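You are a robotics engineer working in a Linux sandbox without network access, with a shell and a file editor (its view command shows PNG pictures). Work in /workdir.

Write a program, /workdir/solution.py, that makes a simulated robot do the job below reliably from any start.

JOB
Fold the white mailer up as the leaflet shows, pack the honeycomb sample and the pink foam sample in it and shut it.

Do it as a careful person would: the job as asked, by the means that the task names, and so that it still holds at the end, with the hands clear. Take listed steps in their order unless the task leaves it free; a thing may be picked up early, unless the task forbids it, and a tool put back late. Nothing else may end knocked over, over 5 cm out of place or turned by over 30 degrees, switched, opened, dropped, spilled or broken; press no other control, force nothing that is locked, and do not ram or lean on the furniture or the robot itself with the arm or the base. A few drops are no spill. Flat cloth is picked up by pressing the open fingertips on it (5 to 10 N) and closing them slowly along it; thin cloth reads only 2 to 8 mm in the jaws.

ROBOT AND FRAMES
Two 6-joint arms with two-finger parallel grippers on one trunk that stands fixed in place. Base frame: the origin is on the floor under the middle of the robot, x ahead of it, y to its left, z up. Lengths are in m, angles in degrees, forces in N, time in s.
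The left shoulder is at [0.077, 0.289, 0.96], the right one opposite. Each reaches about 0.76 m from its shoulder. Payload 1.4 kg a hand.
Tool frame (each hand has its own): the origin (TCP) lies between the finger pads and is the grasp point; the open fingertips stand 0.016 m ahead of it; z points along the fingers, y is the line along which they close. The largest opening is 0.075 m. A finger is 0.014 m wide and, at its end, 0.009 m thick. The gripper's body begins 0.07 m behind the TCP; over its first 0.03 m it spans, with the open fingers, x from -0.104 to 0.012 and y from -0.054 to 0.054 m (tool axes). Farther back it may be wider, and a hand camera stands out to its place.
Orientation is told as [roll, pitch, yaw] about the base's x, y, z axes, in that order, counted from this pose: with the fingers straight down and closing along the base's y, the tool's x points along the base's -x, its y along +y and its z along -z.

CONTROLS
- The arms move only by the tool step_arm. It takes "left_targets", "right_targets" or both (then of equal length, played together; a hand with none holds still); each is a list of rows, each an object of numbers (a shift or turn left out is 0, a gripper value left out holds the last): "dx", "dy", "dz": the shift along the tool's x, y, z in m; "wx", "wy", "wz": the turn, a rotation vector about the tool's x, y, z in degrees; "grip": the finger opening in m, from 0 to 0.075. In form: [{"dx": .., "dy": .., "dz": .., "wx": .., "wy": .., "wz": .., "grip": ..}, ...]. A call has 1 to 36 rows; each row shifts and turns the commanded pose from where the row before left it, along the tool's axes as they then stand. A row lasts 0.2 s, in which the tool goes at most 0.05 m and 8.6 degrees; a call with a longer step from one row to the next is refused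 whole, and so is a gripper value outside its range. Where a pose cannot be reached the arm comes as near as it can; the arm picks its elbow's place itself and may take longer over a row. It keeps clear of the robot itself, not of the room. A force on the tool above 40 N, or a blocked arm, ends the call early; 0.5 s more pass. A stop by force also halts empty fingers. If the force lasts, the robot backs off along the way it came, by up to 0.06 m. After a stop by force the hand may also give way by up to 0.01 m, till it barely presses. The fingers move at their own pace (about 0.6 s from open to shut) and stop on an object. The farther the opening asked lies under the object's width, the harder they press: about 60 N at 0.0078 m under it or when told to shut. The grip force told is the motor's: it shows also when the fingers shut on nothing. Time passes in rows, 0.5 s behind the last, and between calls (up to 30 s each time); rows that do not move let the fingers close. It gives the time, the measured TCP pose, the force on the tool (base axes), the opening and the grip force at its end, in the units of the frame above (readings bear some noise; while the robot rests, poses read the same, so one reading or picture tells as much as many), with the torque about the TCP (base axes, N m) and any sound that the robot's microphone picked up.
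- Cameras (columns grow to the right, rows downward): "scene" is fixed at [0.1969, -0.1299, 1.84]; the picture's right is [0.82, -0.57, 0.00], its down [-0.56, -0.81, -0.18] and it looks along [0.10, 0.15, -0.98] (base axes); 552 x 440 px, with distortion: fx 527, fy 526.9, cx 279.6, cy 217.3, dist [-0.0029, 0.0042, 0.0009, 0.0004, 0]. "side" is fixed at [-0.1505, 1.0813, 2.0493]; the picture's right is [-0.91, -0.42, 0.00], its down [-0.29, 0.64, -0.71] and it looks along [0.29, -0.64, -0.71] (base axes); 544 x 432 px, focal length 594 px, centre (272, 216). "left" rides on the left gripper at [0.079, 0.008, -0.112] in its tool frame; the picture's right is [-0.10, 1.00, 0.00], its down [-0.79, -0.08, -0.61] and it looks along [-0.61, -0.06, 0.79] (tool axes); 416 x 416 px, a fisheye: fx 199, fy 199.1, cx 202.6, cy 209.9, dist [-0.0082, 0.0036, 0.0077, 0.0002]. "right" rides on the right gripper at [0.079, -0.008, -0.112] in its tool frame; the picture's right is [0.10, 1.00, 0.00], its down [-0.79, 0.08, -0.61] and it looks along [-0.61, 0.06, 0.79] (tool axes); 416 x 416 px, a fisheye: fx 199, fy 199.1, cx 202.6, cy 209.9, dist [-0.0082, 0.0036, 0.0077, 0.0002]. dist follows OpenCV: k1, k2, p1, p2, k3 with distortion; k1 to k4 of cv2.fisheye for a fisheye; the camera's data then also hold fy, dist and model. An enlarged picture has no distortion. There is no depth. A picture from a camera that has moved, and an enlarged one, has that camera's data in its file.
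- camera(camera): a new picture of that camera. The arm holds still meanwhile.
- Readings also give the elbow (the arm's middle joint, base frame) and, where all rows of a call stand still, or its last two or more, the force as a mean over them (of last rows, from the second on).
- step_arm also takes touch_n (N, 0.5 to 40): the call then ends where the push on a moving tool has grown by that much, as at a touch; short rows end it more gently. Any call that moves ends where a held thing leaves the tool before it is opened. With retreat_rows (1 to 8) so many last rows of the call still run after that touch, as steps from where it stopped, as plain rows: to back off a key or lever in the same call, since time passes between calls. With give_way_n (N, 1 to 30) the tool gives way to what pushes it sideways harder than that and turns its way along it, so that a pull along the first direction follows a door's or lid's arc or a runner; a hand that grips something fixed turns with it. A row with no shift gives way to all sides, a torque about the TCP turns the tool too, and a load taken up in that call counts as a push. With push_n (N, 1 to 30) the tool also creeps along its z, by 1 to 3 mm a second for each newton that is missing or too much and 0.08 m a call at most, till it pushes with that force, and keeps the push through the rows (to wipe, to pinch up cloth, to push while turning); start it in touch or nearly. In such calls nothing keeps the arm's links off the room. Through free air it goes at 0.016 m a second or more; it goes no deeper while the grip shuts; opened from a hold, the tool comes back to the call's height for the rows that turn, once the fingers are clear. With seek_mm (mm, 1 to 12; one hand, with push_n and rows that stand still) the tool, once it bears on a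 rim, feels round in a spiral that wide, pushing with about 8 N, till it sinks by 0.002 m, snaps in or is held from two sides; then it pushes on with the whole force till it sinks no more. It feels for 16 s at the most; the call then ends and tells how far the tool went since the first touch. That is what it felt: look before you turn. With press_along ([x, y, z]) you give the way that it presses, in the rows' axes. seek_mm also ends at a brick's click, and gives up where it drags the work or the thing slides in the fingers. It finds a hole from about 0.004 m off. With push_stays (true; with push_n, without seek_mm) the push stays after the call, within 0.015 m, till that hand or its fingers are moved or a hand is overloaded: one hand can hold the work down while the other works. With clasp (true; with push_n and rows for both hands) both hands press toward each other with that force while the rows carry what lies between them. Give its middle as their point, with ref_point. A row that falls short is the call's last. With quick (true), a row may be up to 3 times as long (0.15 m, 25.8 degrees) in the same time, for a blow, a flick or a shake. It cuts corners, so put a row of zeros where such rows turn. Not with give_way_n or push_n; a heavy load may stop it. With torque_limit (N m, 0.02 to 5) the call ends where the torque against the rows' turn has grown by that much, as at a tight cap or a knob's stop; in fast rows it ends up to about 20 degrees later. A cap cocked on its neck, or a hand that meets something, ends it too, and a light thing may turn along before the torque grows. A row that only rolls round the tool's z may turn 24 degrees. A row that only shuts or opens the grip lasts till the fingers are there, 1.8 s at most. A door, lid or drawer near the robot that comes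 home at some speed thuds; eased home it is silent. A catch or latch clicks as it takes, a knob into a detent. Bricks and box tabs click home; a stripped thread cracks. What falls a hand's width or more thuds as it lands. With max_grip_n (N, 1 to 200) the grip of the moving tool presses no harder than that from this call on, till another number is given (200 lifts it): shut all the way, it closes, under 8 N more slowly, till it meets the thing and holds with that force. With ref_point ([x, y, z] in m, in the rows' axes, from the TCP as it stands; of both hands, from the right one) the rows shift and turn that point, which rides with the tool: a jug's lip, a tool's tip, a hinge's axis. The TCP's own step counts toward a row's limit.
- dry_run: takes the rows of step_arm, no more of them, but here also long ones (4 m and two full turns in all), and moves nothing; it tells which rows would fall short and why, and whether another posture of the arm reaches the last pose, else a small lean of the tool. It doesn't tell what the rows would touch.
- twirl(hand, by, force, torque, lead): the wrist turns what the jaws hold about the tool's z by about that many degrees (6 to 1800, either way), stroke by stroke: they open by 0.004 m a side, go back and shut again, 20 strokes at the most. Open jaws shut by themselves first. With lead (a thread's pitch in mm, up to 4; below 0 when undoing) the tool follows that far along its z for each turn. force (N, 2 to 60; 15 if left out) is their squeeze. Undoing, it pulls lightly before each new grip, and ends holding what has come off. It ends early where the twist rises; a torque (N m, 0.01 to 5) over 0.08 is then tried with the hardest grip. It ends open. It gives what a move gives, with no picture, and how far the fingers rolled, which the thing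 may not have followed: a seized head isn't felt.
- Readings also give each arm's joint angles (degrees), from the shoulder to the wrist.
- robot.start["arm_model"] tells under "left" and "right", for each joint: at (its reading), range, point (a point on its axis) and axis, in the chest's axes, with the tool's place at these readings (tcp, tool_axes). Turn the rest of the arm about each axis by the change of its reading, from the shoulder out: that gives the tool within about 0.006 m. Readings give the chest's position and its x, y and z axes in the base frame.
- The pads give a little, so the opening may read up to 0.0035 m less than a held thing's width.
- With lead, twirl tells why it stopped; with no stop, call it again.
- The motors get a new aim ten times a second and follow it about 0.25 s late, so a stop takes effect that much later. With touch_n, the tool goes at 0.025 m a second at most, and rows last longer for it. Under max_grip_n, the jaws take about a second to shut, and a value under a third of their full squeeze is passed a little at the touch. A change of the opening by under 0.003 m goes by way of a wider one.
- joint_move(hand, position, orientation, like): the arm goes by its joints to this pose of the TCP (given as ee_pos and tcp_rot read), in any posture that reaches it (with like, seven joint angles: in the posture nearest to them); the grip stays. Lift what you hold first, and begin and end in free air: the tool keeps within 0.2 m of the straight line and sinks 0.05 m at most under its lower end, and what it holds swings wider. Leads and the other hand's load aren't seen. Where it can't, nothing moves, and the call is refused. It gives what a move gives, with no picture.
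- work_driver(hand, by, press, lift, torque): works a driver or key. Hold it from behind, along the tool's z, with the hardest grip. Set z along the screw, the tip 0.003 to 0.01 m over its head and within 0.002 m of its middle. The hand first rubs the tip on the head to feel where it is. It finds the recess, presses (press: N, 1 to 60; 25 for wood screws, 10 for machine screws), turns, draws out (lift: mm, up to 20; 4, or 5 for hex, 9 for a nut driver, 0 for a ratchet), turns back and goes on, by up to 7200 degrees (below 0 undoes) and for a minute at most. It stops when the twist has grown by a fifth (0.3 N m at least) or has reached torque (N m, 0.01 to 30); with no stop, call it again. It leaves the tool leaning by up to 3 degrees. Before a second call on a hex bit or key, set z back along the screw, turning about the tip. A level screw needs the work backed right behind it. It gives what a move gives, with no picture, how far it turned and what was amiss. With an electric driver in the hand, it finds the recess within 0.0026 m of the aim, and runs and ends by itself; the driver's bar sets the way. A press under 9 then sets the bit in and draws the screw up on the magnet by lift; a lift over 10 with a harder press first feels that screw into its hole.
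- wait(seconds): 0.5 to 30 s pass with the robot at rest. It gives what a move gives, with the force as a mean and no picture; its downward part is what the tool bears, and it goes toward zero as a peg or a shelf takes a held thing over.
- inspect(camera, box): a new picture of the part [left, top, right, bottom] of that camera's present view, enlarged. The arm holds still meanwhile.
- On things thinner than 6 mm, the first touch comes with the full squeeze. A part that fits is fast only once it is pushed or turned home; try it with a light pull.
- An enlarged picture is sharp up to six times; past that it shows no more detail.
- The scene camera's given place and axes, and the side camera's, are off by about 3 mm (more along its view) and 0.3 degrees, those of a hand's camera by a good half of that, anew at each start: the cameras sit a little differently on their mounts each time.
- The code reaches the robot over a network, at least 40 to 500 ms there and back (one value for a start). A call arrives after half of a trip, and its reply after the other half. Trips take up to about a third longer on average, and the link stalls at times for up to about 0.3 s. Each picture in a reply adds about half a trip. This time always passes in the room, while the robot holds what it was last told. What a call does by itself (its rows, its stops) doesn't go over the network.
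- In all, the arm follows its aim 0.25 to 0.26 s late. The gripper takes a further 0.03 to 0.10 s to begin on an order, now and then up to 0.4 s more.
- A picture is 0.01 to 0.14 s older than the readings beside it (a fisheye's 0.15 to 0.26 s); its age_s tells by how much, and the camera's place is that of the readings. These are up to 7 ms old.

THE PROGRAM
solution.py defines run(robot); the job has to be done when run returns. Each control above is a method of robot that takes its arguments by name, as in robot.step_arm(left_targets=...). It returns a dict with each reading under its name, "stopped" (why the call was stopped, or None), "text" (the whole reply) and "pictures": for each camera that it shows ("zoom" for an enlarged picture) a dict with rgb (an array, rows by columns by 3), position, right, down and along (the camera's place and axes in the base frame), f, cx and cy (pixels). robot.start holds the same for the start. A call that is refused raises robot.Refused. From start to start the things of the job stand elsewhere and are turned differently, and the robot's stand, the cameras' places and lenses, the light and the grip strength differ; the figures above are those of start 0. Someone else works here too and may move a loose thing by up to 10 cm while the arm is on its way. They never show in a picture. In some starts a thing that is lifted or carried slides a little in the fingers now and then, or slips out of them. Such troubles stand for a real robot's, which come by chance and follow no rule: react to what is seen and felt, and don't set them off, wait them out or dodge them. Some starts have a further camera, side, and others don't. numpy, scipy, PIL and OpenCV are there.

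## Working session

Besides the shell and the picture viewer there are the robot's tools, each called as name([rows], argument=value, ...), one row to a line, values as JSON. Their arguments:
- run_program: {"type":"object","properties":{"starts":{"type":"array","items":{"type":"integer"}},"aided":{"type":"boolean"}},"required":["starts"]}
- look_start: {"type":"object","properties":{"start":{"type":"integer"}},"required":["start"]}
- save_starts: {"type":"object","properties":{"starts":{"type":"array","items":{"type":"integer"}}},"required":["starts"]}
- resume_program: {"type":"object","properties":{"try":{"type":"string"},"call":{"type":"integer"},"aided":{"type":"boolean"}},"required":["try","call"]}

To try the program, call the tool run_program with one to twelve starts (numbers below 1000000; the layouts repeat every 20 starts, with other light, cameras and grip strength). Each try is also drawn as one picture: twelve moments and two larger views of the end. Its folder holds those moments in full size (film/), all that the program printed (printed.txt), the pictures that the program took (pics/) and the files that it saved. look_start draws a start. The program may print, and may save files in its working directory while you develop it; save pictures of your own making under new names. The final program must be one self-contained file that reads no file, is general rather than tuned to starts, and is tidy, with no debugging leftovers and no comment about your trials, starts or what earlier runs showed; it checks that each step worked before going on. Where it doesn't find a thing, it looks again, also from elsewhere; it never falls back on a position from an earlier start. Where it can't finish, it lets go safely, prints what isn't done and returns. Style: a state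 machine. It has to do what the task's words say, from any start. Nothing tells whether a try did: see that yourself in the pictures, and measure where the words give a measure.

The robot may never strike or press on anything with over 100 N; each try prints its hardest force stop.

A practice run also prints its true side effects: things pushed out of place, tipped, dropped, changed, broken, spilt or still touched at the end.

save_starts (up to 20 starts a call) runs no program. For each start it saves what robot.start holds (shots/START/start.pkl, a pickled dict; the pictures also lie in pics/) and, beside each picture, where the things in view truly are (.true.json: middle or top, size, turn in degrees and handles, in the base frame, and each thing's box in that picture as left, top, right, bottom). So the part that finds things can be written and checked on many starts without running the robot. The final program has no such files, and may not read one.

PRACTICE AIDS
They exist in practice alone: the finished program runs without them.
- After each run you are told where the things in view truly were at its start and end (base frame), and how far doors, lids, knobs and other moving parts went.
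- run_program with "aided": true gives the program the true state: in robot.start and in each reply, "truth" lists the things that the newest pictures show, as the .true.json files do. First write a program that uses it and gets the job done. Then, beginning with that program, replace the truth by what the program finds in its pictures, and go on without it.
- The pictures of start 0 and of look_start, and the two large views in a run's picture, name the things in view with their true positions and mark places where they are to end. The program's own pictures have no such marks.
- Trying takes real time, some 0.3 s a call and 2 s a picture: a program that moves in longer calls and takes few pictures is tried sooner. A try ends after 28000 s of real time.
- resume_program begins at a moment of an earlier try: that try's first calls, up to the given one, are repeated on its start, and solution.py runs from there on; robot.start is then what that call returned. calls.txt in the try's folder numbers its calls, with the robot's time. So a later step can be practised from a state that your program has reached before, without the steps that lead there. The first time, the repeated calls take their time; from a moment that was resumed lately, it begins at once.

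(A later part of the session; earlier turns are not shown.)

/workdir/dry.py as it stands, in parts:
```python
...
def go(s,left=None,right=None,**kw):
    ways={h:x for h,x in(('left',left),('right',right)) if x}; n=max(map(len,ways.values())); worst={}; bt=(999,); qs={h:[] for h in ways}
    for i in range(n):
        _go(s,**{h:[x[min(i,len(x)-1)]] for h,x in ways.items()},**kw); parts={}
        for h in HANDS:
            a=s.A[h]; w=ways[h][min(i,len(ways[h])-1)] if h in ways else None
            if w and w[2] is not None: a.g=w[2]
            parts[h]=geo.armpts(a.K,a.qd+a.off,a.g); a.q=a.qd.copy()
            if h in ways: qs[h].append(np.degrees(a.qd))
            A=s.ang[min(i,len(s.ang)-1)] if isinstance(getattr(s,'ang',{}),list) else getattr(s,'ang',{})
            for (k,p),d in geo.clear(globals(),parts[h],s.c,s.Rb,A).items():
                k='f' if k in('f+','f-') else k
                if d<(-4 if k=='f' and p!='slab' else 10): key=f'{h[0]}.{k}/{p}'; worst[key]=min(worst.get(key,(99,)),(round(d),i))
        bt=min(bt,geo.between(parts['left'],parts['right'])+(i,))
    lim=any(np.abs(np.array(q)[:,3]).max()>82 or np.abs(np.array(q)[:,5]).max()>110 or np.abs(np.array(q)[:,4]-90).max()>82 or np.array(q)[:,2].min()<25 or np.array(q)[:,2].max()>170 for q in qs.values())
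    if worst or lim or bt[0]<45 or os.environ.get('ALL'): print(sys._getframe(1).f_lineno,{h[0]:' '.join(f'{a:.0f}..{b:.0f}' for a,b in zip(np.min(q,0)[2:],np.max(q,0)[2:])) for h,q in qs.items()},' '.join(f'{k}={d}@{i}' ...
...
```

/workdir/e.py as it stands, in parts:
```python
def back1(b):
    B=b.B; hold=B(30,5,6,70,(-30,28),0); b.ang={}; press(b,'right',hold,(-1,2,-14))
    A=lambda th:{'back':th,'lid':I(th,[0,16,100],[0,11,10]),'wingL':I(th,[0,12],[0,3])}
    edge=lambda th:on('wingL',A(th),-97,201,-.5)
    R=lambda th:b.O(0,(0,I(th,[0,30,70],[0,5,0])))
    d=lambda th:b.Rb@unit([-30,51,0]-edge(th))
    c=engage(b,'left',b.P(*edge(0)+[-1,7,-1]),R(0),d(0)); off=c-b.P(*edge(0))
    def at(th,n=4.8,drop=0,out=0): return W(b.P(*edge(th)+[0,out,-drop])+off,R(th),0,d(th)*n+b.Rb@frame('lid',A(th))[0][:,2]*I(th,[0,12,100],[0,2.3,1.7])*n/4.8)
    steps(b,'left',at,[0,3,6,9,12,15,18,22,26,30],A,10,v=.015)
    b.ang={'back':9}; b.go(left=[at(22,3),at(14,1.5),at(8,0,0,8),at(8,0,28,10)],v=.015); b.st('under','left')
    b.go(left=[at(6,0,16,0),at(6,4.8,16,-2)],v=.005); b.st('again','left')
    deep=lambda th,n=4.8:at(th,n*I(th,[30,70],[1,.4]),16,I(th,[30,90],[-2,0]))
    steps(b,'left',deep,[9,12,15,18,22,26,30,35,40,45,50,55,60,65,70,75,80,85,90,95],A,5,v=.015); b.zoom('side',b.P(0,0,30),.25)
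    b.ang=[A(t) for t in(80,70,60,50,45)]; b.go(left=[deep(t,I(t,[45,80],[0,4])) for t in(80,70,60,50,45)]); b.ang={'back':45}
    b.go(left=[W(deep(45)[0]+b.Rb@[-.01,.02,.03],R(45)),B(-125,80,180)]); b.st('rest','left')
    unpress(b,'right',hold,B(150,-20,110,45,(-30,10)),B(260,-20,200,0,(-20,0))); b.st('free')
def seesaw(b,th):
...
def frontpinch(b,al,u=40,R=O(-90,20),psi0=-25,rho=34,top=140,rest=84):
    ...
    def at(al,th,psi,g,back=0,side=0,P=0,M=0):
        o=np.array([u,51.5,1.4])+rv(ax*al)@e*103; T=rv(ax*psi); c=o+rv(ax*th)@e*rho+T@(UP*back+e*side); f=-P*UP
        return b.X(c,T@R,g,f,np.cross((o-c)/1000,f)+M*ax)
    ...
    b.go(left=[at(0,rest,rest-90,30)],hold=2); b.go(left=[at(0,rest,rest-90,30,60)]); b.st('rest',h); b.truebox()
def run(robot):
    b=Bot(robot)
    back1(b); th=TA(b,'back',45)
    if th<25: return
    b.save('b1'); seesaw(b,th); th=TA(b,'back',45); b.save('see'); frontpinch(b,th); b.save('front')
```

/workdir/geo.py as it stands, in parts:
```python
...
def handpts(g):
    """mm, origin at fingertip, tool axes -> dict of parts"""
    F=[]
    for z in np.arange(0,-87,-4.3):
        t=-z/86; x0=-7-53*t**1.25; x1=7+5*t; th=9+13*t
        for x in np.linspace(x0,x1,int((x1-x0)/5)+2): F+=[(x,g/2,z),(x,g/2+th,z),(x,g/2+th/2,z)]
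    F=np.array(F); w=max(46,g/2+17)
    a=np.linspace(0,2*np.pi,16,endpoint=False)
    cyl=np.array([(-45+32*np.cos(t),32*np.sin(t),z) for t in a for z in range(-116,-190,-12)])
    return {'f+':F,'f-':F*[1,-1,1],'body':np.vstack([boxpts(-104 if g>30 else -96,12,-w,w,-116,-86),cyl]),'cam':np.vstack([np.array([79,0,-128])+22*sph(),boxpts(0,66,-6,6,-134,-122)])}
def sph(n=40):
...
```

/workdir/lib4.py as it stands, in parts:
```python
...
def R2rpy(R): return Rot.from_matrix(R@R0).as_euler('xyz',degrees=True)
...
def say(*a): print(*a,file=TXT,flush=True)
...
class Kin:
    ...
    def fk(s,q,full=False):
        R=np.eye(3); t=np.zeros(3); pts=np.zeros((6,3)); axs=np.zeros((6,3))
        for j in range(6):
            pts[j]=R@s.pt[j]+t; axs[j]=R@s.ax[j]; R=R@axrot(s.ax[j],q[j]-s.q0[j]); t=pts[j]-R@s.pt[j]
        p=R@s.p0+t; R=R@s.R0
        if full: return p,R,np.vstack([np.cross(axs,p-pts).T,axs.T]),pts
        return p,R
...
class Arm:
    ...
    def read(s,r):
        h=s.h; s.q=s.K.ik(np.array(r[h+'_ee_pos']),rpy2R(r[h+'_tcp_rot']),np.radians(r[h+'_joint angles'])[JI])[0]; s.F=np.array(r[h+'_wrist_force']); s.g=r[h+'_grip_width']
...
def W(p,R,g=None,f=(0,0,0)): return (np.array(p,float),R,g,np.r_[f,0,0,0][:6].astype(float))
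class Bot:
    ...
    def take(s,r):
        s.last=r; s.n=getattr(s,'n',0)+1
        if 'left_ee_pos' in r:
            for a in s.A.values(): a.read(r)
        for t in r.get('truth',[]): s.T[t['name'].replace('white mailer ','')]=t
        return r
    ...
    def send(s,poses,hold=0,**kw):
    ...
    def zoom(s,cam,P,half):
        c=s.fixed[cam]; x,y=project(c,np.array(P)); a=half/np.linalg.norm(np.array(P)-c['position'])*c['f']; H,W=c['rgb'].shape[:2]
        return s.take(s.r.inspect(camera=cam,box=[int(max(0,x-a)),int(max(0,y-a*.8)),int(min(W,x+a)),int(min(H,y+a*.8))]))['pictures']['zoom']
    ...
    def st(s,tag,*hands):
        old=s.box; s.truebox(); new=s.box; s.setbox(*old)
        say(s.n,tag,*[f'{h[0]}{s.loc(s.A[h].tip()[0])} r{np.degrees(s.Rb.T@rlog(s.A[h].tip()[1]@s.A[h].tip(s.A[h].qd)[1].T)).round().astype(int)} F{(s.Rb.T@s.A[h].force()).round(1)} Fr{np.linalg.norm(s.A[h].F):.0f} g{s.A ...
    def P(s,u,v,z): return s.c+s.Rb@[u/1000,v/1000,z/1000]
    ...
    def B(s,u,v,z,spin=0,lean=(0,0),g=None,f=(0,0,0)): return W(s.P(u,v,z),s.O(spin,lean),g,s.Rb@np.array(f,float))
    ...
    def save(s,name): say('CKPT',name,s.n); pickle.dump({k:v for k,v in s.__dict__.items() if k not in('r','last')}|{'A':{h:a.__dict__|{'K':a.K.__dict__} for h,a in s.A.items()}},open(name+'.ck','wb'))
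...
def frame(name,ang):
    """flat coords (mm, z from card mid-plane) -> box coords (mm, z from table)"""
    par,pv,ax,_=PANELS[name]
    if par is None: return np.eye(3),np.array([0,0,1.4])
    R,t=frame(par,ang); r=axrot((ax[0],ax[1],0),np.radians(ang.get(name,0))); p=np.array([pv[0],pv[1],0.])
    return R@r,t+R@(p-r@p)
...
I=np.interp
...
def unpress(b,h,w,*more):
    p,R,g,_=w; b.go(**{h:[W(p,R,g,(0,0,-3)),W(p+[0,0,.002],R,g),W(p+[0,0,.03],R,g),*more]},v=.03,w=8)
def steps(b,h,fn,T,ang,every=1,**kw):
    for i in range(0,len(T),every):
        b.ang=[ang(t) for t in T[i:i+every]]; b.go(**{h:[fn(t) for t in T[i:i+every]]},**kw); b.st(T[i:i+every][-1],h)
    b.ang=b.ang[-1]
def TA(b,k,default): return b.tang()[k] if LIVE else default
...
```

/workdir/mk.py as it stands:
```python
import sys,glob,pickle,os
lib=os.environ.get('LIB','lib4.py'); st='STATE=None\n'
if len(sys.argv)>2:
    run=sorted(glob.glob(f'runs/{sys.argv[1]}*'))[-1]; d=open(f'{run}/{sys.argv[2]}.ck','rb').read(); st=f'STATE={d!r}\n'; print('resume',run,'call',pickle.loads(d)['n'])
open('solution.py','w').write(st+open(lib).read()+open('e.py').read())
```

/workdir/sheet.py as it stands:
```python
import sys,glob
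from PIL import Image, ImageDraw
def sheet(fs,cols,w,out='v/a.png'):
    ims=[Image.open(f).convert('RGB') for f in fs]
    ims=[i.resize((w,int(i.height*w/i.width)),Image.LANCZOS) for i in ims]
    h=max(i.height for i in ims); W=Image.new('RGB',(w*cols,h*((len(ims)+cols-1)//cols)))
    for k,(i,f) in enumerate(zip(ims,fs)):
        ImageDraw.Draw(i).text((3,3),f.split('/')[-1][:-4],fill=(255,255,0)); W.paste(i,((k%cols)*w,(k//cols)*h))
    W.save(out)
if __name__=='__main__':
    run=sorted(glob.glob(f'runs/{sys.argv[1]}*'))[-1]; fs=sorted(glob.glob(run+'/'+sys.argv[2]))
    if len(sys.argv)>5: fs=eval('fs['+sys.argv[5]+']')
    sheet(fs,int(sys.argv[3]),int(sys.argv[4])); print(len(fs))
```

```bash
cd /workdir && cat runs/033*/log.txt | cut -c1-200; python sheet.py 033 '*' 2 500
```

```text
52 hold r[33.5  0.3  3.3] r[-1 -1  0] F[ 2.3 -3.5 15.9] Fr18 g0.0  | box [0.7 2.5] -0.0 
    eye 83 [-98.1 208.7  12.2] [0.5 0.3 0.3]
58 hover l[-100.1  217.2    5.8] r[0 0 0] F[-0.   0.2 -0.5] Fr7 g0.0  | box [0.5 2.8] -0.0 
59 down l[-100.4  214.5   -0.9] r[0 0 0] F[-0.  -0.1  3.1] Fr7 g0.0  | box [0.5 2.8] -0.0 
60 slide l[-95.9 210.    0.2] r[0 0 0] F[-1.8  5.2  3.6] Fr11 g0.0  | box [0.5 2.8] -0.0 
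61 slide l[-95.4 209.7   0.3] r[0 0 0] F[-2.4  5.7  3.5] Fr12 g0.0  | box [0.5 2.8] -0.0 
62 30 l[-95.8 182.6  86.1] r[0 0 0] F[-1.9  5.3  0.4] Fr9 g0.0 back=26 lid=13 wingL=3 | box [0.5 2.7] 0.0 
63 under l[-96.6 211.6   3.4] r[-1  0  0] F[-0.1 -0.6  0.5] Fr4 g0.0 back=2 lid=-3 | box [0.5 2.8] -0.0 
64 again l[-84.3 178.8   6.9] r[-6 -2  0] F[0.  1.2 0.7] Fr5 g0.0 back=2 lid=-3 | box [0.5 2.9] 0.0 
65 22 l[-86.2 145.1  48.5] r[-10  -1   0] F[ 0.1 -0.3 -2.7] Fr5 g0.0 back=5 lid=-2 | box [0.5 3. ] 0.0 
66 45 l[-87.9 119.9  93.4] r[-7 -1  0] F[ 0.2 -0.4 -0.6] Fr5 g0.0 back=5 lid=-2 | box [0.5 2.9] 0.0 
67 70 l[-90.   80.  125.4] r[-4 -1  0] F[ 0.6 -0.8  1. ] Fr4 g0.0 back=5 lid=-2 | box [0.5 2.9] 0.0 
68 95 l[-89.3  29.4 127.8] r[-1 -2  0] F[0.7 0.  0.8] Fr5 g0.0 back=5 lid=-2 | box [0.5 3. ] 0.0 
71 rest l[-124.1   78.8  178.3] r[0 0 0] F[ 0.1 -0.2 -0.7] Fr5 g0.0 back=5 lid=-2 | box [0.6 3.2] 0.0 
72 free back=5 lid=-2 | box [0.4 3.6] -0.0 4Traceback (most recent call last):
  File "/workdir/sheet.py", line 13, in <module>
    sheet(fs,int(sys.argv[3]),int(sys.argv[4])); print(len(fs))
    ~~~~~^^^^^^^^^^^^^^^^^^^^^^^^^^^^^^^^^^^^^^
  File "/workdir/sheet.py", line 4, in sheet
    ims=[Image.open(f).convert('RGB') for f in fs]
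         ~~~~~~~~~~^^^
    raise UnidentifiedImageError(msg)
PIL.UnidentifiedImageError: cannot identify image file 'runs/033_start19/calls.txt'
```

```bash
cd /workdir && python - <<'EOF'
s=open('e.py').read()
i=s.index('    def at(th,n=4.8'); j=s.index("    unpress(b,'right'")
s=s[:i]+'''    def at(th,n=8): return W(b.P(*edge(th))+off,R(th),0,d(th)*n+b.Rb@frame('lid',A(th))[0][:,2]*I(th,[0,14,100],[0,2.3,2.])*n/8)
    steps(b,'left',at,[0,3,6,9,12,15,18,22,26,30,35,40,45,50,55,60,65,70,75,80,85,90],A,11,v=.02); b.zoom('side',b.P(0,0,30),.25)
    b.ang=[A(t) for t in(80,70,60,50,45)]; b.go(left=[at(t,I(t,[45,80],[0,5])) for t in(80,70,60,50,45)]); b.ang={'back':45}
    b.go(left=[W(at(45)[0]+b.Rb@[0,.012,.015],R(45)),B(-125,80,180)]); b.st('rest','left')
'''+s[j:]
s=s.replace("(-1,2,-14)","(-2,3,-14)")
open('e.py','w').write(s)
EOF
python dry.py 030 base | cut -c1-200 | head -40; python mk.py 030 base
```

```text
320 {'l': '84..97 59..73 53..57 -65..-60'} l.wrist/lid=1@2 l.wrist/tuck=1@2 
320 {'l': '76..76 80..80 52..52 -67..-67'} l.wrist/lid=0@0 l.wrist/tuck=1@0 
26 {'l': '76..141 10..80 52..80 -67..-43'} l.wrist/lid=0@0 l.wrist/tuck=1@0 
resume runs/030_start19 call 48
```

resume_program(try="030_start19", call=48, aided=true)

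```text
start 19: the program ran to its end; ended at 130 s after 19 calls; force stops 0; side effects: none; picture: runs/034_start19/film.png
truly, at the start (base frame, m): white mailer middle [0.319, 0.122, 0.741], turned -91.0 degrees; honeycomb sample middle [0.42, -0.144, 0.749], turned 72.0 degrees; white mailer inside top [0.323, 0.122, 0.743], turned -91.0 degrees; pink foam sample middle [0.605, -0.082, 0.748], turned 38.0 degrees; white mailer front wall middle [0.238, 0.123, 0.741], turned to -0.0 degrees (shut 90.0, open 0.0); white mailer back wall middle [0.4, 0.121, 0.741], turned to -0.0 degrees (shut 90.0, open 0.0); white mailer left outer wall middle [0.32, 0.25, 0.741], turned to -0.0 degrees (shut 90.0, open 0.0); white mailer left front ear middle [0.241, 0.24, 0.741], turned to -0.0 degrees (shut 90.0, open 0.0); white mailer right outer wall middle [0.318, -0.006, 0.741], turned to -0.0 degrees (shut 90.0, open 0.0); white mailer left back ear middle [0.4, 0.238, 0.741], turned to 0.0 degrees (shut 90.0, open 0.0); white mailer right front ear middle [0.238, 0.005, 0.741], turned to -0.0 degrees (shut 90.0, open 0.0); white mailer left wall top middle [0.321, 0.283, 0.741], turned to -0.0 degrees (shut 90.0, open 0.0); white mailer right back ear middle [0.397, 0.004, 0.741], turned to 0.0 degrees (shut 90.0, open 0.0); white mailer right wall top middle [0.317, -0.039, 0.741], turned to -0.0 degrees (shut 90.0, open 0.0); white mailer lid middle [0.48, 0.12, 0.741], turned to -0.0 degrees (shut 90.0, open 0.0); white mailer left inner wall middle [0.321, 0.315, 0.741], turned to -0.0 degrees (shut 90.0, open 0.0)
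truly, at the end (base frame, m): white mailer middle [0.346, 0.185, 0.748], turned -80.0 degrees; honeycomb sample middle [0.42, -0.144, 0.749], turned 72.0 degrees; white mailer inside top [0.35, 0.186, 0.749], turned -80.0 degrees; pink foam sample middle [0.605, -0.082, 0.748], turned 38.0 degrees; white mailer left back ear middle [0.404, 0.315, 0.742], turned to 0.0 degrees (shut 90.0, open 0.0); white mailer left outer wall middle [0.324, 0.311, 0.748], turned to 0.1 degrees (shut 90.0, open 0.0); white mailer left wall top middle [0.319, 0.344, 0.748], turned to 0.5 degrees (shut 90.0, open 0.0); white mailer left lid wing middle [0.486, 0.32, 0.743], turned to 1.1 degrees (shut 90.0, open 0.0); white mailer left inner wall middle [0.313, 0.375, 0.749], turned to -0.0 degrees (shut 90.0, open 0.0); white mailer right inner wall middle [0.38, -0.005, 0.749], turned to -0.0 degrees (shut 90.0, open 0.0); white mailer back wall middle [0.426, 0.199, 0.742], turned to 8.5 degrees (shut 90.0, open 0.0); white mailer right wall top middle [0.374, 0.027, 0.748], turned to 0.6 degrees (shut 90.0, open 0.0); white mailer left front ear middle [0.248, 0.287, 0.759], turned to 0.0 degrees (shut 90.0, open 0.0); white mailer lid middle [0.504, 0.213, 0.742], turned to -1.8 degrees (shut 90.0, open 0.0); white mailer right outer wall middle [0.368, 0.059, 0.748], turned to 0.0 degrees (shut 90.0, open 0.0); white mailer right front ear middle [0.289, 0.056, 0.759], turned to 0.1 degrees (shut 90.0, open 0.0)
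truly, parts that move: white mailer front wall turns from 90 (shut) to 0 (open) degrees: -0 at the start, -0 to 0.1 on the way, 0.1 at the end; white mailer back wall turns from 90 (shut) to 0 (open) degrees: -0 at the start, -0 to 29.2 on the way, 8.5 at the end; white mailer left outer wall turns from 90 (shut) to 0 (open) degrees: -0 at the start, -0 to 0.1 on the way, 0.1 at the end; white mailer left front ear turns from 90 (shut) to 0 (open) degrees: -0 at the start, -0 to -0 on the way, 0 at the end; white mailer right outer wall turns from 90 (shut) to 0 (open) degrees: -0 at the start, -0 to -0 on the way, 0 at the end; white mailer left back ear turns from 90 (shut) to 0 (open) degrees: 0 at the start, 0 to 0.1 on the way, 0 at the end; white mailer right front ear turns from 90 (shut) to 0 (open) degrees: -0 at the start, -0 to 0.1 on the way, 0.1 at the end; white mailer left wall top turns from 90 (shut) to 0 (open) degrees: -0 at the start, -0 to 0.5 on the way, 0.5 at the end
```

```bash
cd /workdir && cat runs/034*/log.txt | cut -c1-200; cat sheet.py
```

```text
52 hold r[32.8  1.6  4.1] r[ 0 -1  0] F[ 3.3 -4.5 16. ] Fr17 g0.0  | box [1.  2.3] -0.1 
    eye 86 [-98.3 209.6  14.1] [0.5 0.3 0.4]
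58 hover l[-99.3 214.1   0. ] r[-1  0  0] F[ 0.2  0.1 -0.4] Fr2 g0.0  | box [0.7 2.7] -0.1 
59 down l[-99.2 214.3  -1. ] r[0 0 0] F[ 0.2 -0.1  2.8] Fr11 g0.0  | box [0.6 2.7] -0.1 
60 slide l[-95.3 210.4   0.3] r[0 0 0] F[-1.9  5.4  2.2] Fr11 g0.0  | box [0.7 2.8] -0.0 
61 slide l[-94.8 210.1   0.4] r[ 0 -1  0] F[-2.5  5.8  2.9] Fr11 g0.0  | box [0.7 2.8] -0.0 
62 35 l[-94.6 174.5  94.5] r[0 0 0] F[-3.1  7.5  1.7] Fr12 g0.0 back=29 lid=15 wingL=4 tuck=-2 | box [0.6 2.8] -0.0 
63 90 l[-80.2  35.  135.4] r[-3 -3  0] F[ 0.4 -0.1 -0.8] Fr4 g0.0 back=8 lid=-2 wingL=4 tuck=-2 | box [0.4 2.9] -0.0 
66 rest l[-123.6   79.2  179.1] r[0 0 0] F[ 0.2 -0.2 -0.2] Fr4 g0.0 back=8 lid=-2 | box [0.5 3.1] -0.0 
67 free back=8 lid=-2 | box [0.4 3.7] 0.0 7
import sys,glob
from PIL import Image, ImageDraw
def sheet(fs,cols,w,out='v/a.png'):
    ims=[Image.open(f).convert('RGB') for f in fs]
    ims=[i.resize((w,int(i.height*w/i.width)),Image.LANCZOS) for i in ims]
    h=max(i.height for i in ims); W=Image.new('RGB',(w*cols,h*((len(ims)+cols-1)//cols)))
    for k,(i,f) in enumerate(zip(ims,fs)):
        ImageDraw.Draw(i).text((3,3),f.split('/')[-1][:-4],fill=(255,255,0)); W.paste(i,((k%cols)*w,(k//cols)*h))
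    W.save(out)
if __name__=='__main__':
    run=sorted(glob.glob(f'runs/{sys.argv[1]}*'))[-1]; fs=sorted(glob.glob(run+'/'+sys.argv[2]))
    if len(sys.argv)>5: fs=eval('fs['+sys.argv[5]+']')
    sheet(fs,int(sys.argv[3]),int(sys.argv[4])); print(len(fs))
```

```bash
cd /workdir && python - <<'EOF'
s=open('geo.py').read()
s=s.replace("return {'f+':F,'f-':F*[1,-1,1],","F=np.vstack([F,F*[1,-1,1]])\n    return {'f':F[F[:,2]>-12],'shank':F[F[:,2]<-12],")
open('geo.py','w').write(s)
s=open('dry.py').read()
s=s.replace("if d<(-4 if k=='f' and p!='slab' else 10)","if d<(-4 if k=='f' and p!='slab' else 3 if k=='shank' and p!='slab' else 10)")
open('dry.py','w').write(s)
EOF
python dry.py 030 base | cut -c1-200 | head -20; echo; sed -i 's/-97,201,-.5/-107,197.6,-.5/; s/def at(th,n=8)/def at(th,n=6)/; s/\*n\/8)/*n\/6)/' e.py; python dry.py 030 base | cut -c1-200 | head -20;  python mk.py 030 base
```

```text
320 {'l': '49..70 58..62 90..91 9..10'} l.shank/tuck=1@10 
320 {'l': '71..100 61..65 90..91 10..12'} l.shank/tuck=-1@1 l.shank/lid=2@3 
10 {'l': '73..93 62..65 90..91 10..12'} l.shank/lid=2@0 l.shank/tuck=-1@1 
320 {'l': '121..132 21..33 66..72 -51..-47'} l.shank/front=-1@0 
320 {'l': '104..115 39..52 58..63 -58..-53'} l.shank/front=-1@0 
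320 {'l': '84..97 59..73 53..57 -65..-60'} l.shank/front=-1@0 l.wrist/lid=1@2 l.wrist/tuck=1@2 
320 {'l': '76..76 80..80 52..52 -67..-67'} l.shank/front=-1@0 l.wrist/lid=0@0 l.wrist/tuck=1@0 
26 {'l': '76..141 10..80 52..80 -67..-43'} l.shank/front=-1@0 l.wrist/lid=0@0 l.wrist/tuck=1@0 

320 {'l': '121..132 21..33 66..72 -51..-47'} l.shank/front=-1@0 
320 {'l': '104..115 39..52 58..63 -58..-53'} l.shank/front=-1@0 
320 {'l': '84..97 59..73 53..57 -65..-60'} l.shank/front=-1@0 l.wrist/lid=1@2 l.wrist/tuck=1@2 
320 {'l': '76..76 80..80 52..52 -67..-67'} l.shank/front=-1@0 l.wrist/lid=0@0 l.wrist/tuck=1@0 
26 {'l': '76..141 10..80 52..80 -67..-43'} l.shank/front=-1@0 l.wrist/lid=0@0 l.wrist/tuck=1@0 
resume runs/030_start19 call 48
```

resume_program(try="030_start19", call=48, aided=true)

```text
start 19: the program crashed; ended at 152 s after 29 calls; force stops 1, the hardest at 40 N; side effects: mailer front is still touched; picture: runs/035_start19/film.png
truly, at the start (base frame, m): white mailer middle [0.319, 0.122, 0.741], turned -91.0 degrees; honeycomb sample middle [0.42, -0.144, 0.749], turned 72.0 degrees; white mailer inside top [0.323, 0.122, 0.743], turned -91.0 degrees; pink foam sample middle [0.605, -0.082, 0.748], turned 38.0 degrees; white mailer front wall middle [0.238, 0.123, 0.741], turned to -0.0 degrees (shut 90.0, open 0.0); white mailer back wall middle [0.4, 0.121, 0.741], turned to -0.0 degrees (shut 90.0, open 0.0); white mailer left outer wall middle [0.32, 0.25, 0.741], turned to -0.0 degrees (shut 90.0, open 0.0); white mailer left front ear middle [0.241, 0.24, 0.741], turned to -0.0 degrees (shut 90.0, open 0.0); white mailer right outer wall middle [0.318, -0.006, 0.741], turned to -0.0 degrees (shut 90.0, open 0.0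); white mailer left back ear middle [0.4, 0.238, 0.741], turned to 0.0 degrees (shut 90.0, open 0.0); white mailer right front ear middle [0.238, 0.005, 0.741], turned to -0.0 degrees (shut 90.0, open 0.0); white mailer left wall top middle [0.321, 0.283, 0.741], turned to -0.0 degrees (shut 90.0, open 0.0); white mailer right back ear middle [0.397, 0.004, 0.741], turned to 0.0 degrees (shut 90.0, open 0.0); white mailer right wall top middle [0.317, -0.039, 0.741], turned to -0.0 degrees (shut 90.0, open 0.0); white mailer lid middle [0.48, 0.12, 0.741], turned to -0.0 degrees (shut 90.0, open 0.0); white mailer left inner wall middle [0.321, 0.315, 0.741], turned to -0.0 degrees (shut 90.0, open 0.0)
truly, at the end (base frame, m): white mailer middle [0.345, 0.183, 0.742], turned -80.0 degrees; honeycomb sample middle [0.42, -0.144, 0.749], turned 72.0 degrees; white mailer inside top [0.349, 0.184, 0.743], turned -80.0 degrees; pink foam sample middle [0.605, -0.082, 0.748], turned 38.0 degrees; white mailer front wall middle [0.293, 0.174, 0.771], turned to 86.7 degrees (shut 90.0, open 0.0); white mailer right front ear middle [0.312, 0.058, 0.77], turned to 0.0 degrees (shut 90.0, open 0.0); white mailer right outer wall middle [0.366, 0.057, 0.742], turned to 0.8 degrees (shut 90.0, open 0.0); white mailer back wall middle [0.419, 0.195, 0.76], turned to 38.4 degrees (shut 90.0, open 0.0); white mailer right wall top middle [0.372, 0.024, 0.742], turned to 0.6 degrees (shut 90.0, open 0.0); white mailer left front ear middle [0.273, 0.29, 0.77], turned to 0.0 degrees (shut 90.0, open 0.0); white mailer right back ear middle [0.437, 0.079, 0.759], turned to 0.1 degrees (shut 90.0, open 0.0); white mailer right inner wall middle [0.377, -0.007, 0.743], turned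 to -0.0 degrees (shut 90.0, open 0.0); white mailer left outer wall middle [0.324, 0.309, 0.742], turned to 0.3 degrees (shut 90.0, open 0.0); white mailer lid middle [0.48, 0.206, 0.809], turned to -0.1 degrees (shut 90.0, open 0.0); white mailer left back ear middle [0.398, 0.311, 0.759], turned to -0.1 degrees (shut 90.0, open 0.0); white mailer right lid wing middle [0.498, 0.099, 0.809], turned to 0.0 degrees (shut 90.0, open 0.0)
truly, parts that move: white mailer front wall turns from 90 (shut) to 0 (open) degrees: -0 at the start, -0 to 86.7 on the way, 86.7 at the end; white mailer back wall turns from 90 (shut) to 0 (open) degrees: -0 at the start, -0 to 94.3 on the way, 38.4 at the end; white mailer left outer wall turns from 90 (shut) to 0 (open) degrees: -0 at the start, -0 to 0.3 on the way, 0.3 at the end; white mailer left front ear turns from 90 (shut) to 0 (open) degrees: -0 at the start, -0 to -0 on the way, 0 at the end; white mailer right outer wall turns from 90 (shut) to 0 (open) degrees: -0 at the start, -0 to 0.9 on the way, 0.8 at the end; white mailer left back ear turns from 90 (shut) to 0 (open) degrees: 0 at the start, -0.1 to 0.1 on the way, -0.1 at the end; white mailer right front ear turns from 90 (shut) to 0 (open) degrees: -0 at the start, -0 to 0.1 on the way, 0 at the end; white mailer left wall top turns from 90 (shut) to 0 (open) degrees: -0 at the start, -0 to 0.5 on the way, 0.5 at the end
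Traceback (most recent call last):
  File "solution.py", line 372, in run
    b.save('b1'); seesaw(b,th); th=TA(b,'back',45); b.save('see'); frontpinch(b,th); b.save('front')
                                                                   ~~~~~~~~~~^^^^^^
  File "solution.py", line 364, in frontpinch
    th=t+(90-t)*k; b.go(left=[at((al-6)*(1-k),th,th-90,0,P=4,M=.25)],v=.01); b.st(k,h)
                   ~~~~^^^^^^^^^^^^^^^^^^^^^^^^^^^^^^^^^^^^^^^^^^^^^^^^^^^^
  File "solution.py", line 185, in go
    s.send(poses,hold,**kw)
    ~~~~~~^^^^^^^^^^^^^^^^^
  File "solution.py", line 171, in send
    if r['stopped'] or 'out of reach' in r['text']: raise RuntimeError('stopped')
                                                    ^^^^^^^^^^^^^^^^^^^^^^^^^^^^^
RuntimeError: stopped
```

```bash
cd /workdir && cat runs/035*/log.txt | cut -c1-200; python sheet.py 035 'pics/*zoom.png' 3 450
```

```text
52 hold r[33.1  1.1  4. ] r[ 0 -1  0] F[ 3.1 -4.3 15.9] Fr18 g0.0  | box [1.  2.3] -0.1 
    eye 90 [-110.2  204.7   12.9] [0.5 0.3 0.4]
58 hover l[-108.8  210.8    3.9] r[0 0 0] F[ 0.1 -0.1  0.1] Fr6 g0.0  | box [1.  2.5] -0.1 
59 down l[-109.4  211.5   -0.8] r[0 0 0] F[ 0.  -0.   3.3] Fr10 g0.0  | box [0.9 2.7] -0.2 
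60 slide l[-106.3  205.8    0.1] r[-1  0  0] F[-2.4  4.9  3.7] Fr6 g0.0  | box [0.8 2.7] -0.2 
61 slide l[-106.   205.6    0.3] r[0 0 0] F[-2.8  5.3  4.9] Fr12 g0.0  | box [0.8 2.7] -0.2 
62 35 l[-105.8  170.1   94.5] r[0 0 0] F[-2.7  5.8  1.2] Fr10 g0.0 back=31 lid=13 wingL=10 | box [0.7 2.7] -0.2 
63 90 l[-106.1   30.8  143.4] r[-3  0  0] F[-2.6  0.1  4.2] Fr7 g0.0 back=94 lid=11 wingL=10 | box [0.6 2.7] -0.2 
66 rest l[-123.6   79.1  179.1] r[0 0 0] F[ 0.3 -0.2 -0.3] Fr4 g0.0 back=42 | box [0.8 2.6] 0.0 
67 free back=42 | box [0.6 3.1] 0.0 
CKPT b1 67
68 tipped l[-124.6   91.4    9.5] r[0 0 0] F[ 0.1 -0.  -0. ] Fr4 g0.0 back=40 | box [ 1.1 20.5] 0.4 41
69 free back=40 | box [ 0.9 17.3] -0.0 41
CKPT see 70
72 around l[ 37.4 -58.9  85.5] r[-1  1  0] F[ 0.1  0.7 -2.1] Fr2 g60.0 back=40 | box [ 0.9 17.3] -0.0 41
73 pinched l[ 39.7 -46.9  91.7] r[0 0 0] F[-0.9 -1.1  4.8] Fr7 g2.0 front=31 back=38 | box [ 3.4 14.2] -0.7 32
74 0.25 l[ 39.  -52.3  77.4] r[0 0 0] F[-0.1  1.6  3.6] Fr3 g2.0 front=47 back=38 | box [ 3.3 10.2] -0.8 23
75 0.5 l[ 39.2 -54.7  62.8] r[0 0 0] F[0.1 1.7 2.8] Fr3 g2.1 front=63 back=38 | box [2.9 6.1] -0.6 13
76 0.75 l[ 38.2 -54.4  47.6] r[0 1 0] F[0.3 1.9 0.8] Fr3 g2.1 front=78 back=38 | box [2.5 3.2] -0.7 4
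   ! 77 ['stopped in row 3 (left hand): the force on the tool passed its limit at 40 N (the readings are from after the stop); the commanded pose is now the measured one'] stopped in row 3 (left hand)
2
```

```bash
cd /workdir && tail -4 runs/035*/calls.txt | cut -c1-600; cat runs/035*/printed.txt | tail -3 | cut -c1-300; ls runs/035*/film; grep -n "stop" runs/027*/log.txt | cut -c1-300;  tail -5 runs/027*/log.txt | cut -c1-200
```

```text
74 148.4 s step_arm
75 149.8 s step_arm
76 151.2 s step_arm
77 152.4 s step_arm
    if r['stopped'] or 'out of reach' in r['text']: raise RuntimeError('stopped')
                                                    ^^^^^^^^^^^^^^^^^^^^^^^^^^^^^
RuntimeError: stopped
00_91s.png
01_96s.png
02_103s.png
03_103s.png
04_109s.png
05_116s.png
06_122s.png
07_129s.png
08_139s.png
09_139s.png
10_147s.png
11_152s.png
36:   ! 88 ['stopped in row 5 (left hand): the force on the tool passed its limit at 40 N (the readings are from after the stop); the commanded pose is now the measured one'] stopped in row 5 (left hand): the force on the tool passed its limit at 40 N (the readings are from after the stop); the comm
80 open l[-197.6   22.2    1.2] r[0 2 0] F[ 1.4 -0.  12.8] g75.1/0 innerL=17 | box [ 7.  -0.4] -0.3 
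81 rest l[-192.6   22.2  101.5] r[0 1 0] F[-0.4 -0.1  0.2] g75.1/0 innerL=17 | box [ 7.  -0.4] -0.3 
pry front 12 14 5
87 down l[-25.1 -82.9   0. ] r[-1  0  0] F[ 0.2  0.6 13.7] g75.0/0 innerL=17 | box [ 0. -0.] 0.0 
   ! 88 ['stopped in row 5 (left hand): the force on the tool passed its limit at 40 N (the readings are from after the stop); the commanded pose is now the measured one'] stopped in row 5 (left hand)
```

View /workdir/runs/035_start19/film.png

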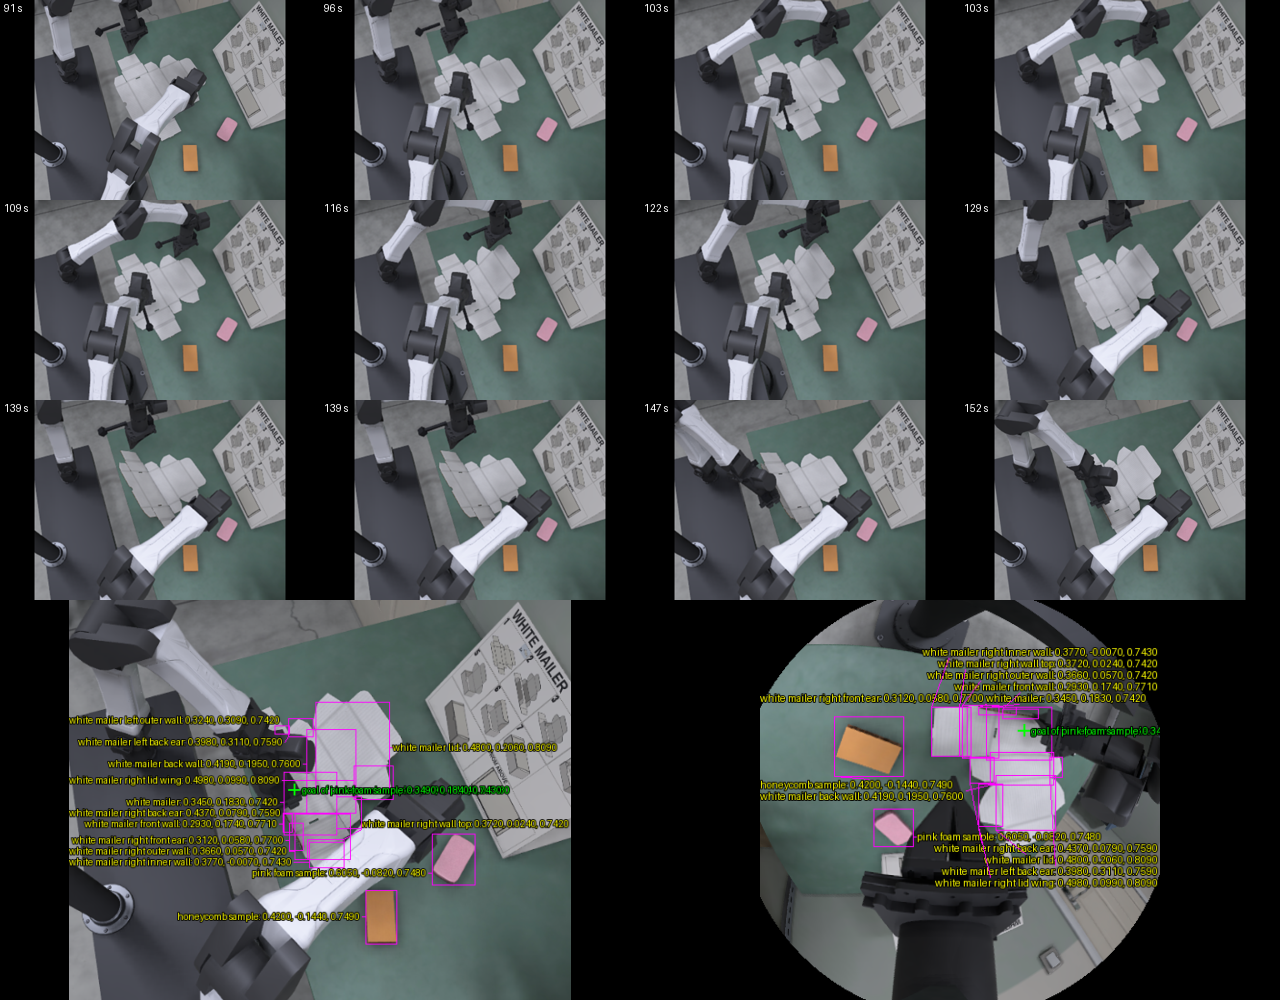

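```bash
cd /workdir && python - <<'EOF'
s=open('lib4.py').read()
s=s.replace("""            if r['stopped'] or 'out of reach' in r['text']: raise RuntimeError('stopped')""","""            if r['stopped'] or 'out of reach' in r['text']:
                say('   F',*[r[h+'_wrist_force'] for h in rows]); s.st('STOP',*rows); s.stops=getattr(s,'stops',0)+1
                if s.stops>3 or not r['stopped']: raise RuntimeError('stopped')
                for h in HANDS:
                    p,R=s.A[h].K.fk(s.A[h].q); s.take(s.r.joint_move(hand=h,position=list(map(float,p)),orientation=list(map(float,R2rpy(R))))); s.A[h].cmd=(p,R)
                return s.send({h:[(s.A[h].K.fk(s.A[h].qc),poses[h][-1][1] if h in poses else None)] for h in HANDS},hold)""")
open('lib4.py','w').write(s)
s=open('e.py').read()
s=s.replace("P=4,M=.25)],v=.01); b.st(k,h)","P=3,M=.25)],v=.01 if k<.7 else .003); b.st(k,h)")
s=s[:s.index('def run(')]+'''def run(robot):
    b=Bot(robot); th=TA(b,'back',42) if 0 else 40; frontpinch(b,th); b.go(left=[b.B(-100,-20,200,-45,(10,0))]); b.save('front')
'''
open('e.py','w').write(s)
EOF
python dry.py 035 see | grep -v '|' | cut -c1-200 | head -20;  python mk.py 035 see
```

```text
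325 {'l': '121..132 21..33 66..72 -51..-47'} l.shank/front=-1@0 
325 {'l': '104..115 39..52 58..63 -58..-53'} l.shank/front=-1@0 
325 {'l': '84..97 59..73 53..57 -65..-60'} l.shank/front=-1@0 
325 {'l': '76..76 80..80 52..52 -67..-67'} l.shank/front=-1@0 l.wrist/lid=0@0 l.wrist/tuck=2@0 
26 {'l': '76..141 10..80 52..80 -67..-43'} l.shank/front=-1@0 l.wrist/lid=0@0 l.wrist/tuck=2@0 
resume runs/035_start19 call 70
```

resume_program(try="035_start19", call=70, aided=true)

```text
start 19: the program ran to its end; ended at 202 s after 19 calls; force stops 0; side effects: none; picture: runs/036_start19/film.png
truly, at the start (base frame, m): white mailer middle [0.319, 0.122, 0.741], turned -91.0 degrees; honeycomb sample middle [0.42, -0.144, 0.749], turned 72.0 degrees; white mailer inside top [0.323, 0.122, 0.743], turned -91.0 degrees; pink foam sample middle [0.605, -0.082, 0.748], turned 38.0 degrees; white mailer front wall middle [0.238, 0.123, 0.741], turned to -0.0 degrees (shut 90.0, open 0.0); white mailer back wall middle [0.4, 0.121, 0.741], turned to -0.0 degrees (shut 90.0, open 0.0); white mailer left outer wall middle [0.32, 0.25, 0.741], turned to -0.0 degrees (shut 90.0, open 0.0); white mailer left front ear middle [0.241, 0.24, 0.741], turned to -0.0 degrees (shut 90.0, open 0.0); white mailer right outer wall middle [0.318, -0.006, 0.741], turned to -0.0 degrees (shut 90.0, open 0.0); white mailer left back ear middle [0.4, 0.238, 0.741], turned to 0.0 degrees (shut 90.0, open 0.0); white mailer right front ear middle [0.238, 0.005, 0.741], turned to -0.0 degrees (shut 90.0, open 0.0); white mailer left wall top middle [0.321, 0.283, 0.741], turned to -0.0 degrees (shut 90.0, open 0.0); white mailer right back ear middle [0.397, 0.004,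 0.741], turned to 0.0 degrees (shut 90.0, open 0.0); white mailer right wall top middle [0.317, -0.039, 0.741], turned to -0.0 degrees (shut 90.0, open 0.0); white mailer lid middle [0.48, 0.12, 0.741], turned to -0.0 degrees (shut 90.0, open 0.0); white mailer left inner wall middle [0.321, 0.315, 0.741], turned to -0.0 degrees (shut 90.0, open 0.0)
truly, at the end (base frame, m): white mailer middle [0.341, 0.188, 0.769], turned -80.0 degrees; honeycomb sample middle [0.42, -0.144, 0.749], turned 72.0 degrees; white mailer inside top [0.345, 0.189, 0.769], turned -80.0 degrees; pink foam sample middle [0.605, -0.082, 0.748], turned 38.0 degrees; white mailer left front ear middle [0.289, 0.298, 0.823], turned to -1.1 degrees (shut 90.0, open 0.0); white mailer front wall middle [0.31, 0.183, 0.823], turned to 82.5 degrees (shut 90.0, open 0.0); white mailer left outer wall middle [0.319, 0.314, 0.769], turned to 0.0 degrees (shut 90.0, open 0.0); white mailer left wall top middle [0.313, 0.346, 0.769], turned to 0.5 degrees (shut 90.0, open 0.0); white mailer right front ear middle [0.33, 0.067, 0.823], turned to -1.1 degrees (shut 90.0, open 0.0); white mailer right inner wall middle [0.375, -0.002, 0.77], turned to -0.0 degrees (shut 90.0, open 0.0); white mailer left inner wall middle [0.308, 0.378, 0.77], turned to -0.0 degrees (shut 90.0, open 0.0); white mailer right wall top middle [0.37, 0.03, 0.77], turned to 0.6 degrees (shut 90.0, open 0.0); white mailer right outer wall middle [0.364, 0.062, 0.769], turned to 0.0 degrees (shut 90.0, open 0.0); white mailer left back ear middle [0.391, 0.316, 0.742], turned to -0.1 degrees (shut 90.0, open 0.0); white mailer back wall middle [0.413, 0.201, 0.742], turned to 32.5 degrees (shut 90.0, open 0.0); white mailer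 right back ear middle [0.433, 0.085, 0.742], turned to 0.1 degrees (shut 90.0, open 0.0)
truly, parts that move: white mailer front wall turns from 90 (shut) to 0 (open) degrees: -0 at the start, -0 to 139.3 on the way, 82.5 at the end; white mailer back wall turns from 90 (shut) to 0 (open) degrees: -0 at the start, -0 to 94.2 on the way, 32.5 at the end; white mailer left outer wall turns from 90 (shut) to 0 (open) degrees: -0 at the start, -0 to 0.5 on the way, 0 at the end; white mailer left front ear turns from 90 (shut) to 0 (open) degrees: -0 at the start, -6.6 to -0 on the way, -1.1 at the end; white mailer right outer wall turns from 90 (shut) to 0 (open) degrees: -0 at the start, -0 to 0.7 on the way, 0 at the end; white mailer left back ear turns from 90 (shut) to 0 (open) degrees: 0 at the start, -0.1 to 0.1 on the way, -0.1 at the end; white mailer right front ear turns from 90 (shut) to 0 (open) degrees: -0 at the start, -6.6 to 0.1 on the way, -1.1 at the end; white mailer left wall top turns from 90 (shut) to 0 (open) degrees: -0 at the start, -0 to 0.5 on the way, 0.5 at the end
```

```bash
cd /workdir && cat runs/036*/log.txt | cut -c1-200; cat e_walls.py | cut -c1-260
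```

```text
74 around l[ 38.1 -60.5  83.7] r[-1  1  0] F[ 0.3  0.4 -1.3] Fr2 g60.3 back=40 | box [ 0.7 17.2] -0.2 41
75 pinched l[ 39.1 -47.4  89.8] r[1 0 0] F[-0.4  0.   3.2] Fr6 g2.4 front=32 back=38 | box [ 3.  13.1] -0.8 32
76 0.25 l[ 38.9 -51.7  76.3] r[0 0 0] F[0.1 2.2 1.4] Fr4 g2.4 front=47 back=38 | box [2.6 9.8] -0.9 23
77 0.5 l[ 39.3 -53.9  62.4] r[0 1 0] F[0.1 1.9 1.6] Fr3 g2.4 front=62 back=38 | box [2.8 6.2] -0.7 14
78 0.75 l[ 38.5 -54.2  47.7] r[0 1 0] F[ 0.5  2.2 -0.7] Fr3 g2.4 front=77 back=38 | box [1.9 3.3] -0.8 5
79 1 l[ 39.1 -51.   38.3] r[0 1 0] F[-1.2  0.6  5.7] Fr9 g2.4 front=89 back=38 | box [2.2 2.1] -0.5 
80 105 l[ 38.6 -41.5  37.2] r[1 1 0] F[-0.7  0.8  3.9] Fr9 g2.4 front=104 back=38 | box [2.2 2.1] -0.5 
81 120 l[ 38.3 -32.9  34.1] r[0 1 0] F[-0.8  0.7  4.2] Fr8 g2.4 front=119 back=38 | box [2.2 1.5] -0.2 
82 135 l[ 39.1 -25.9  28.6] r[0 0 0] F[-0.5  1.1  4.8] Fr6 g2.4 front=134 back=36 | box [2.  0.4] 0.6 
83 140 l[ 38.7 -23.5  26.9] r[0 0 0] F[-0.5  1.2  4.6] Fr9 g2.4 front=139 back=28 fearL=-4 fearR=-4 | box [2.  0.4] 0.6 
85 held l[ 38.8 -23.2  26.6] r[0 0 0] F[-0.6  1.6  5.1] Fr6 g2.4 front=139 back=28 fearL=-7 fearR=-7 | box [2.  0.1] 0.7 
88 rest l[ 41.1 -59.4  96.4] r[1 0 0] F[-0.2  0.1  0.9] Fr1 g30.3 front=82 back=31 | box [-3.  -5.1] 0.2 21
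CKPT front 89
I=np.interp
def press(b,h,w,f=14):
    p,R,g,_=w; b.go(**{h:[(p+[0,0,.05],R,g,_),(p+[0,0,.006],R,g,_)]},v=.03,w=8); b.go(**{h:[W(p,R,g,(0,0,-f))]},v=.008); b.st('hold',h)
def unpress(b,h,w,*more):
    p,R,g,_=w; b.go(**{h:[W(p+[0,0,.002],R,g),W(p+[0,0,.03],R,g),*more]},v=.03,w=8)
def steps(b,h,fn,T,ang,every=1,**kw):
    for i in range(0,len(T),every):
        b.ang=[ang(t) for t in T[i:i+every]]; b.go(**{h:[fn(t) for t in T[i:i+every]]},**kw); b.st(T[i:i+every][-1],h)
    b.ang=b.ang[-1]
def back(b):
    B=b.B; hold=B(-10,0,6,90,(-30,15),0); b.ang={}; press(b,'right',hold)
    A=lambda th:{'back':th,'lid':I(th,[0,12,100],[0,7,4])}
    def at(th,n=None,gap=0,dz=None):
        n=I(th,[0,3,20,50,80],[3.5,5,5,2,0]) if n is None else n; dz=I(th,[0,10,25,60],[0,1.8,1.8,.5]) if dz is None else dz
        p=on('lid',A(th),-97,202,-1.4)+[0,7+gap,-I(th,[15,60,90],[0,3,12])]; d=unit(p-[-10,40,0]); return B(*p,0,(0,I(th,[0,30,70],[3,8,0])),0,-n*d+[0,0,dz])
    b.go(left=[B(-99,216,60,0,(0,3),0)],w=8,v=.03); b.go(left=[B(-99,216,8,0,(0,3)),at(0,0,6,-2)],v=.008); b.st('down','left')
    b.go(left=[at(0,3.5,0,-2)],v=.003); b.st('slide','left')
    steps(b,'left',at,[0,2,4,6,8,10,12,15,18,22,26,30,35,40,45,50,55,60,70,80,90,100],A,2,v=.008)
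    b.ang={'back':50}; b.go(left=[at(t,0,10+(100-t)/4) for t in(90,80,70,60,50)]); b.st('rest','left')
    if LIVE and b.tang()['back']<20: return
    unpress(b,'right',hold,B(150,10,80,0,(-35,0))); b.truebox(); th0=b.tang()['back'] if LIVE else 49
    hold=B(148,15,6,0,(-35,0),0); press(b,'right',hold)
    A=lambda th:{'back':th,'lid':I(th,[th0,140],[0,6]),'tuck':I(th,[th0,140],[0,2])}
    def at(th,n=None,gap=0):
        n=I(th,[50,80],[1,0]) if n is None else n; p=on('tuck',A(th),30,I(th,[90,110],[264.5,250]),-1.4)+[0,I(th,[90,140],[7,4])+gap,I(th,[90,110,140],[-14,0,2])]
        return B(*p,0,(0,I(th,[50,90],[20,0])),0,-n*unit(p-[30,51,0]))
    w=at(th0,0,15); b.go(left=[B(-97,215,200),(w[0]+[0,0,.04],)+w[1:],w])
    steps(b,'left',at,[th0]+list(range(int(th0)+5,141,5))+[141],A,3)
    b.zoom('side',b.P(0,0,30),.25); b.wait(30); b.st('held','left')
    b.ang=[A(max(t,82)) for t in range(130,69,-10)]; b.go(left=[at(t,0) for t in range(130,69,-10)]); b.ang={'back':82}; b.go(left=[B(30,110,260),B(-120,0,260),B(-150,-60,150)],v=.04); unpress(b,'right',hold,B(170,-20,130,0,(-30,0))); b.st('rest'); b.truebox()
def front(b):
    B=b.B; S={'back':82}; b.ang=S; hold=B(15,-14,6,90,(-38,3),0); b.go(right=[B(130,-20,130,90,(-36,0))],v=.03,w=8); press(b,'right',hold); u=-42
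    A=lambda th:S|{'front':th}
    def at(th,n=None,gap=0,dz=None):
        n=I(th,[0,5,20,50,80],[3.5,7,7,3,0]) if n is None else n; dz=I(th,[0,10,25,50],[0,3.5,3.5,1]) if dz is None else dz
        return B(u,-51.5-59*cosd(th)-gap-I(th,[30,90],[5,7]),59*sind(th)-I(th,[40,90],[0,12]),-90,(0,I(th,[15,70],[0,22])),0,(0,n*cosd(th)+I(th,[50,90],[0,2]),-n*sind(th)+dz))
    b.go(left=[B(u-40,-125,80,-90,g=0),B(u,-125,40,-90)],w=8,v=.03); b.go(left=[B(u,-122,8,-90),at(0,0,6,-1.5)],v=.008); b.st('down','left')
    b.go(left=[at(0,3.5,0,-1.5)],v=.003); b.st('slide','left')
    steps(b,'left',at,[0,2,4,6,8,10,12,15,18,22,26,30,35,40,45,50,55,60,70,80,90,95],A,2,v=.004)
    b.ang=A(46); b.go(left=[B(u,-85,45,-90,(0,22)),B(u,-112,35,-90,(0,15))]); b.st('rest','left')
    if LIVE and b.tang()['front']<20: return
    unpress(b,'right',hold,B(150,10,90,90,(-36,0)),B(170,10,70,0,(-45,0))); b.truebox(); th0=b.tang()['front'] if LIVE else 46
    hold=B(148,15,7,0,(-45,0),0); press(b,'right',hold); u=45
    def at(th):
        p=on('front',A(th),u,-51.5-I(th,[45,90],[48,50]),-6.5); return B(*p,-90,(0,I(th,[45,90,140],[28,20,20])),0,frame('front',A(th))[0][:,2]*(th-th0)*.035)
    b.go(left=[B(u,-115,30,-90,(0,22))]); steps(b,'left',at,list(range(int(th0),141,5))+[141],A,3)
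    b.zoom('side',b.P(0,0,30),.25); b.wait(30); b.st('held','left')
    T=range(130,69,-10); b.ang=[A(max(t,82)) for t in T]; b.go(left=[at(t)[:3]+(np.zeros(3),) for t in T]); b.ang=A(82); b.go(left=[B(0,-100,110,-90),B(-150,-60,150)],v=.04,w=8); unpress(b,'right',hold,B(170,-20,130,0,(-30,0))); b.st('rest'); b.truebox()
def run(robot):
    b=Bot(robot)
    if LIVE: drag(b,np.array([.36,.17,-76]))
    else: b.setbox(.36,.17,-76)
    b.go(left=[b.B(-150,0,120,0,(20,0))],right=[b.B(150,0,120,0,(-20,0))],v=.04,w=8,hold=5); b.relook('left'); b.save('base'); back(b); b.save('back')
    if LIVE and b.tang()['back']<60: return
    front(b); b.save('front')
```

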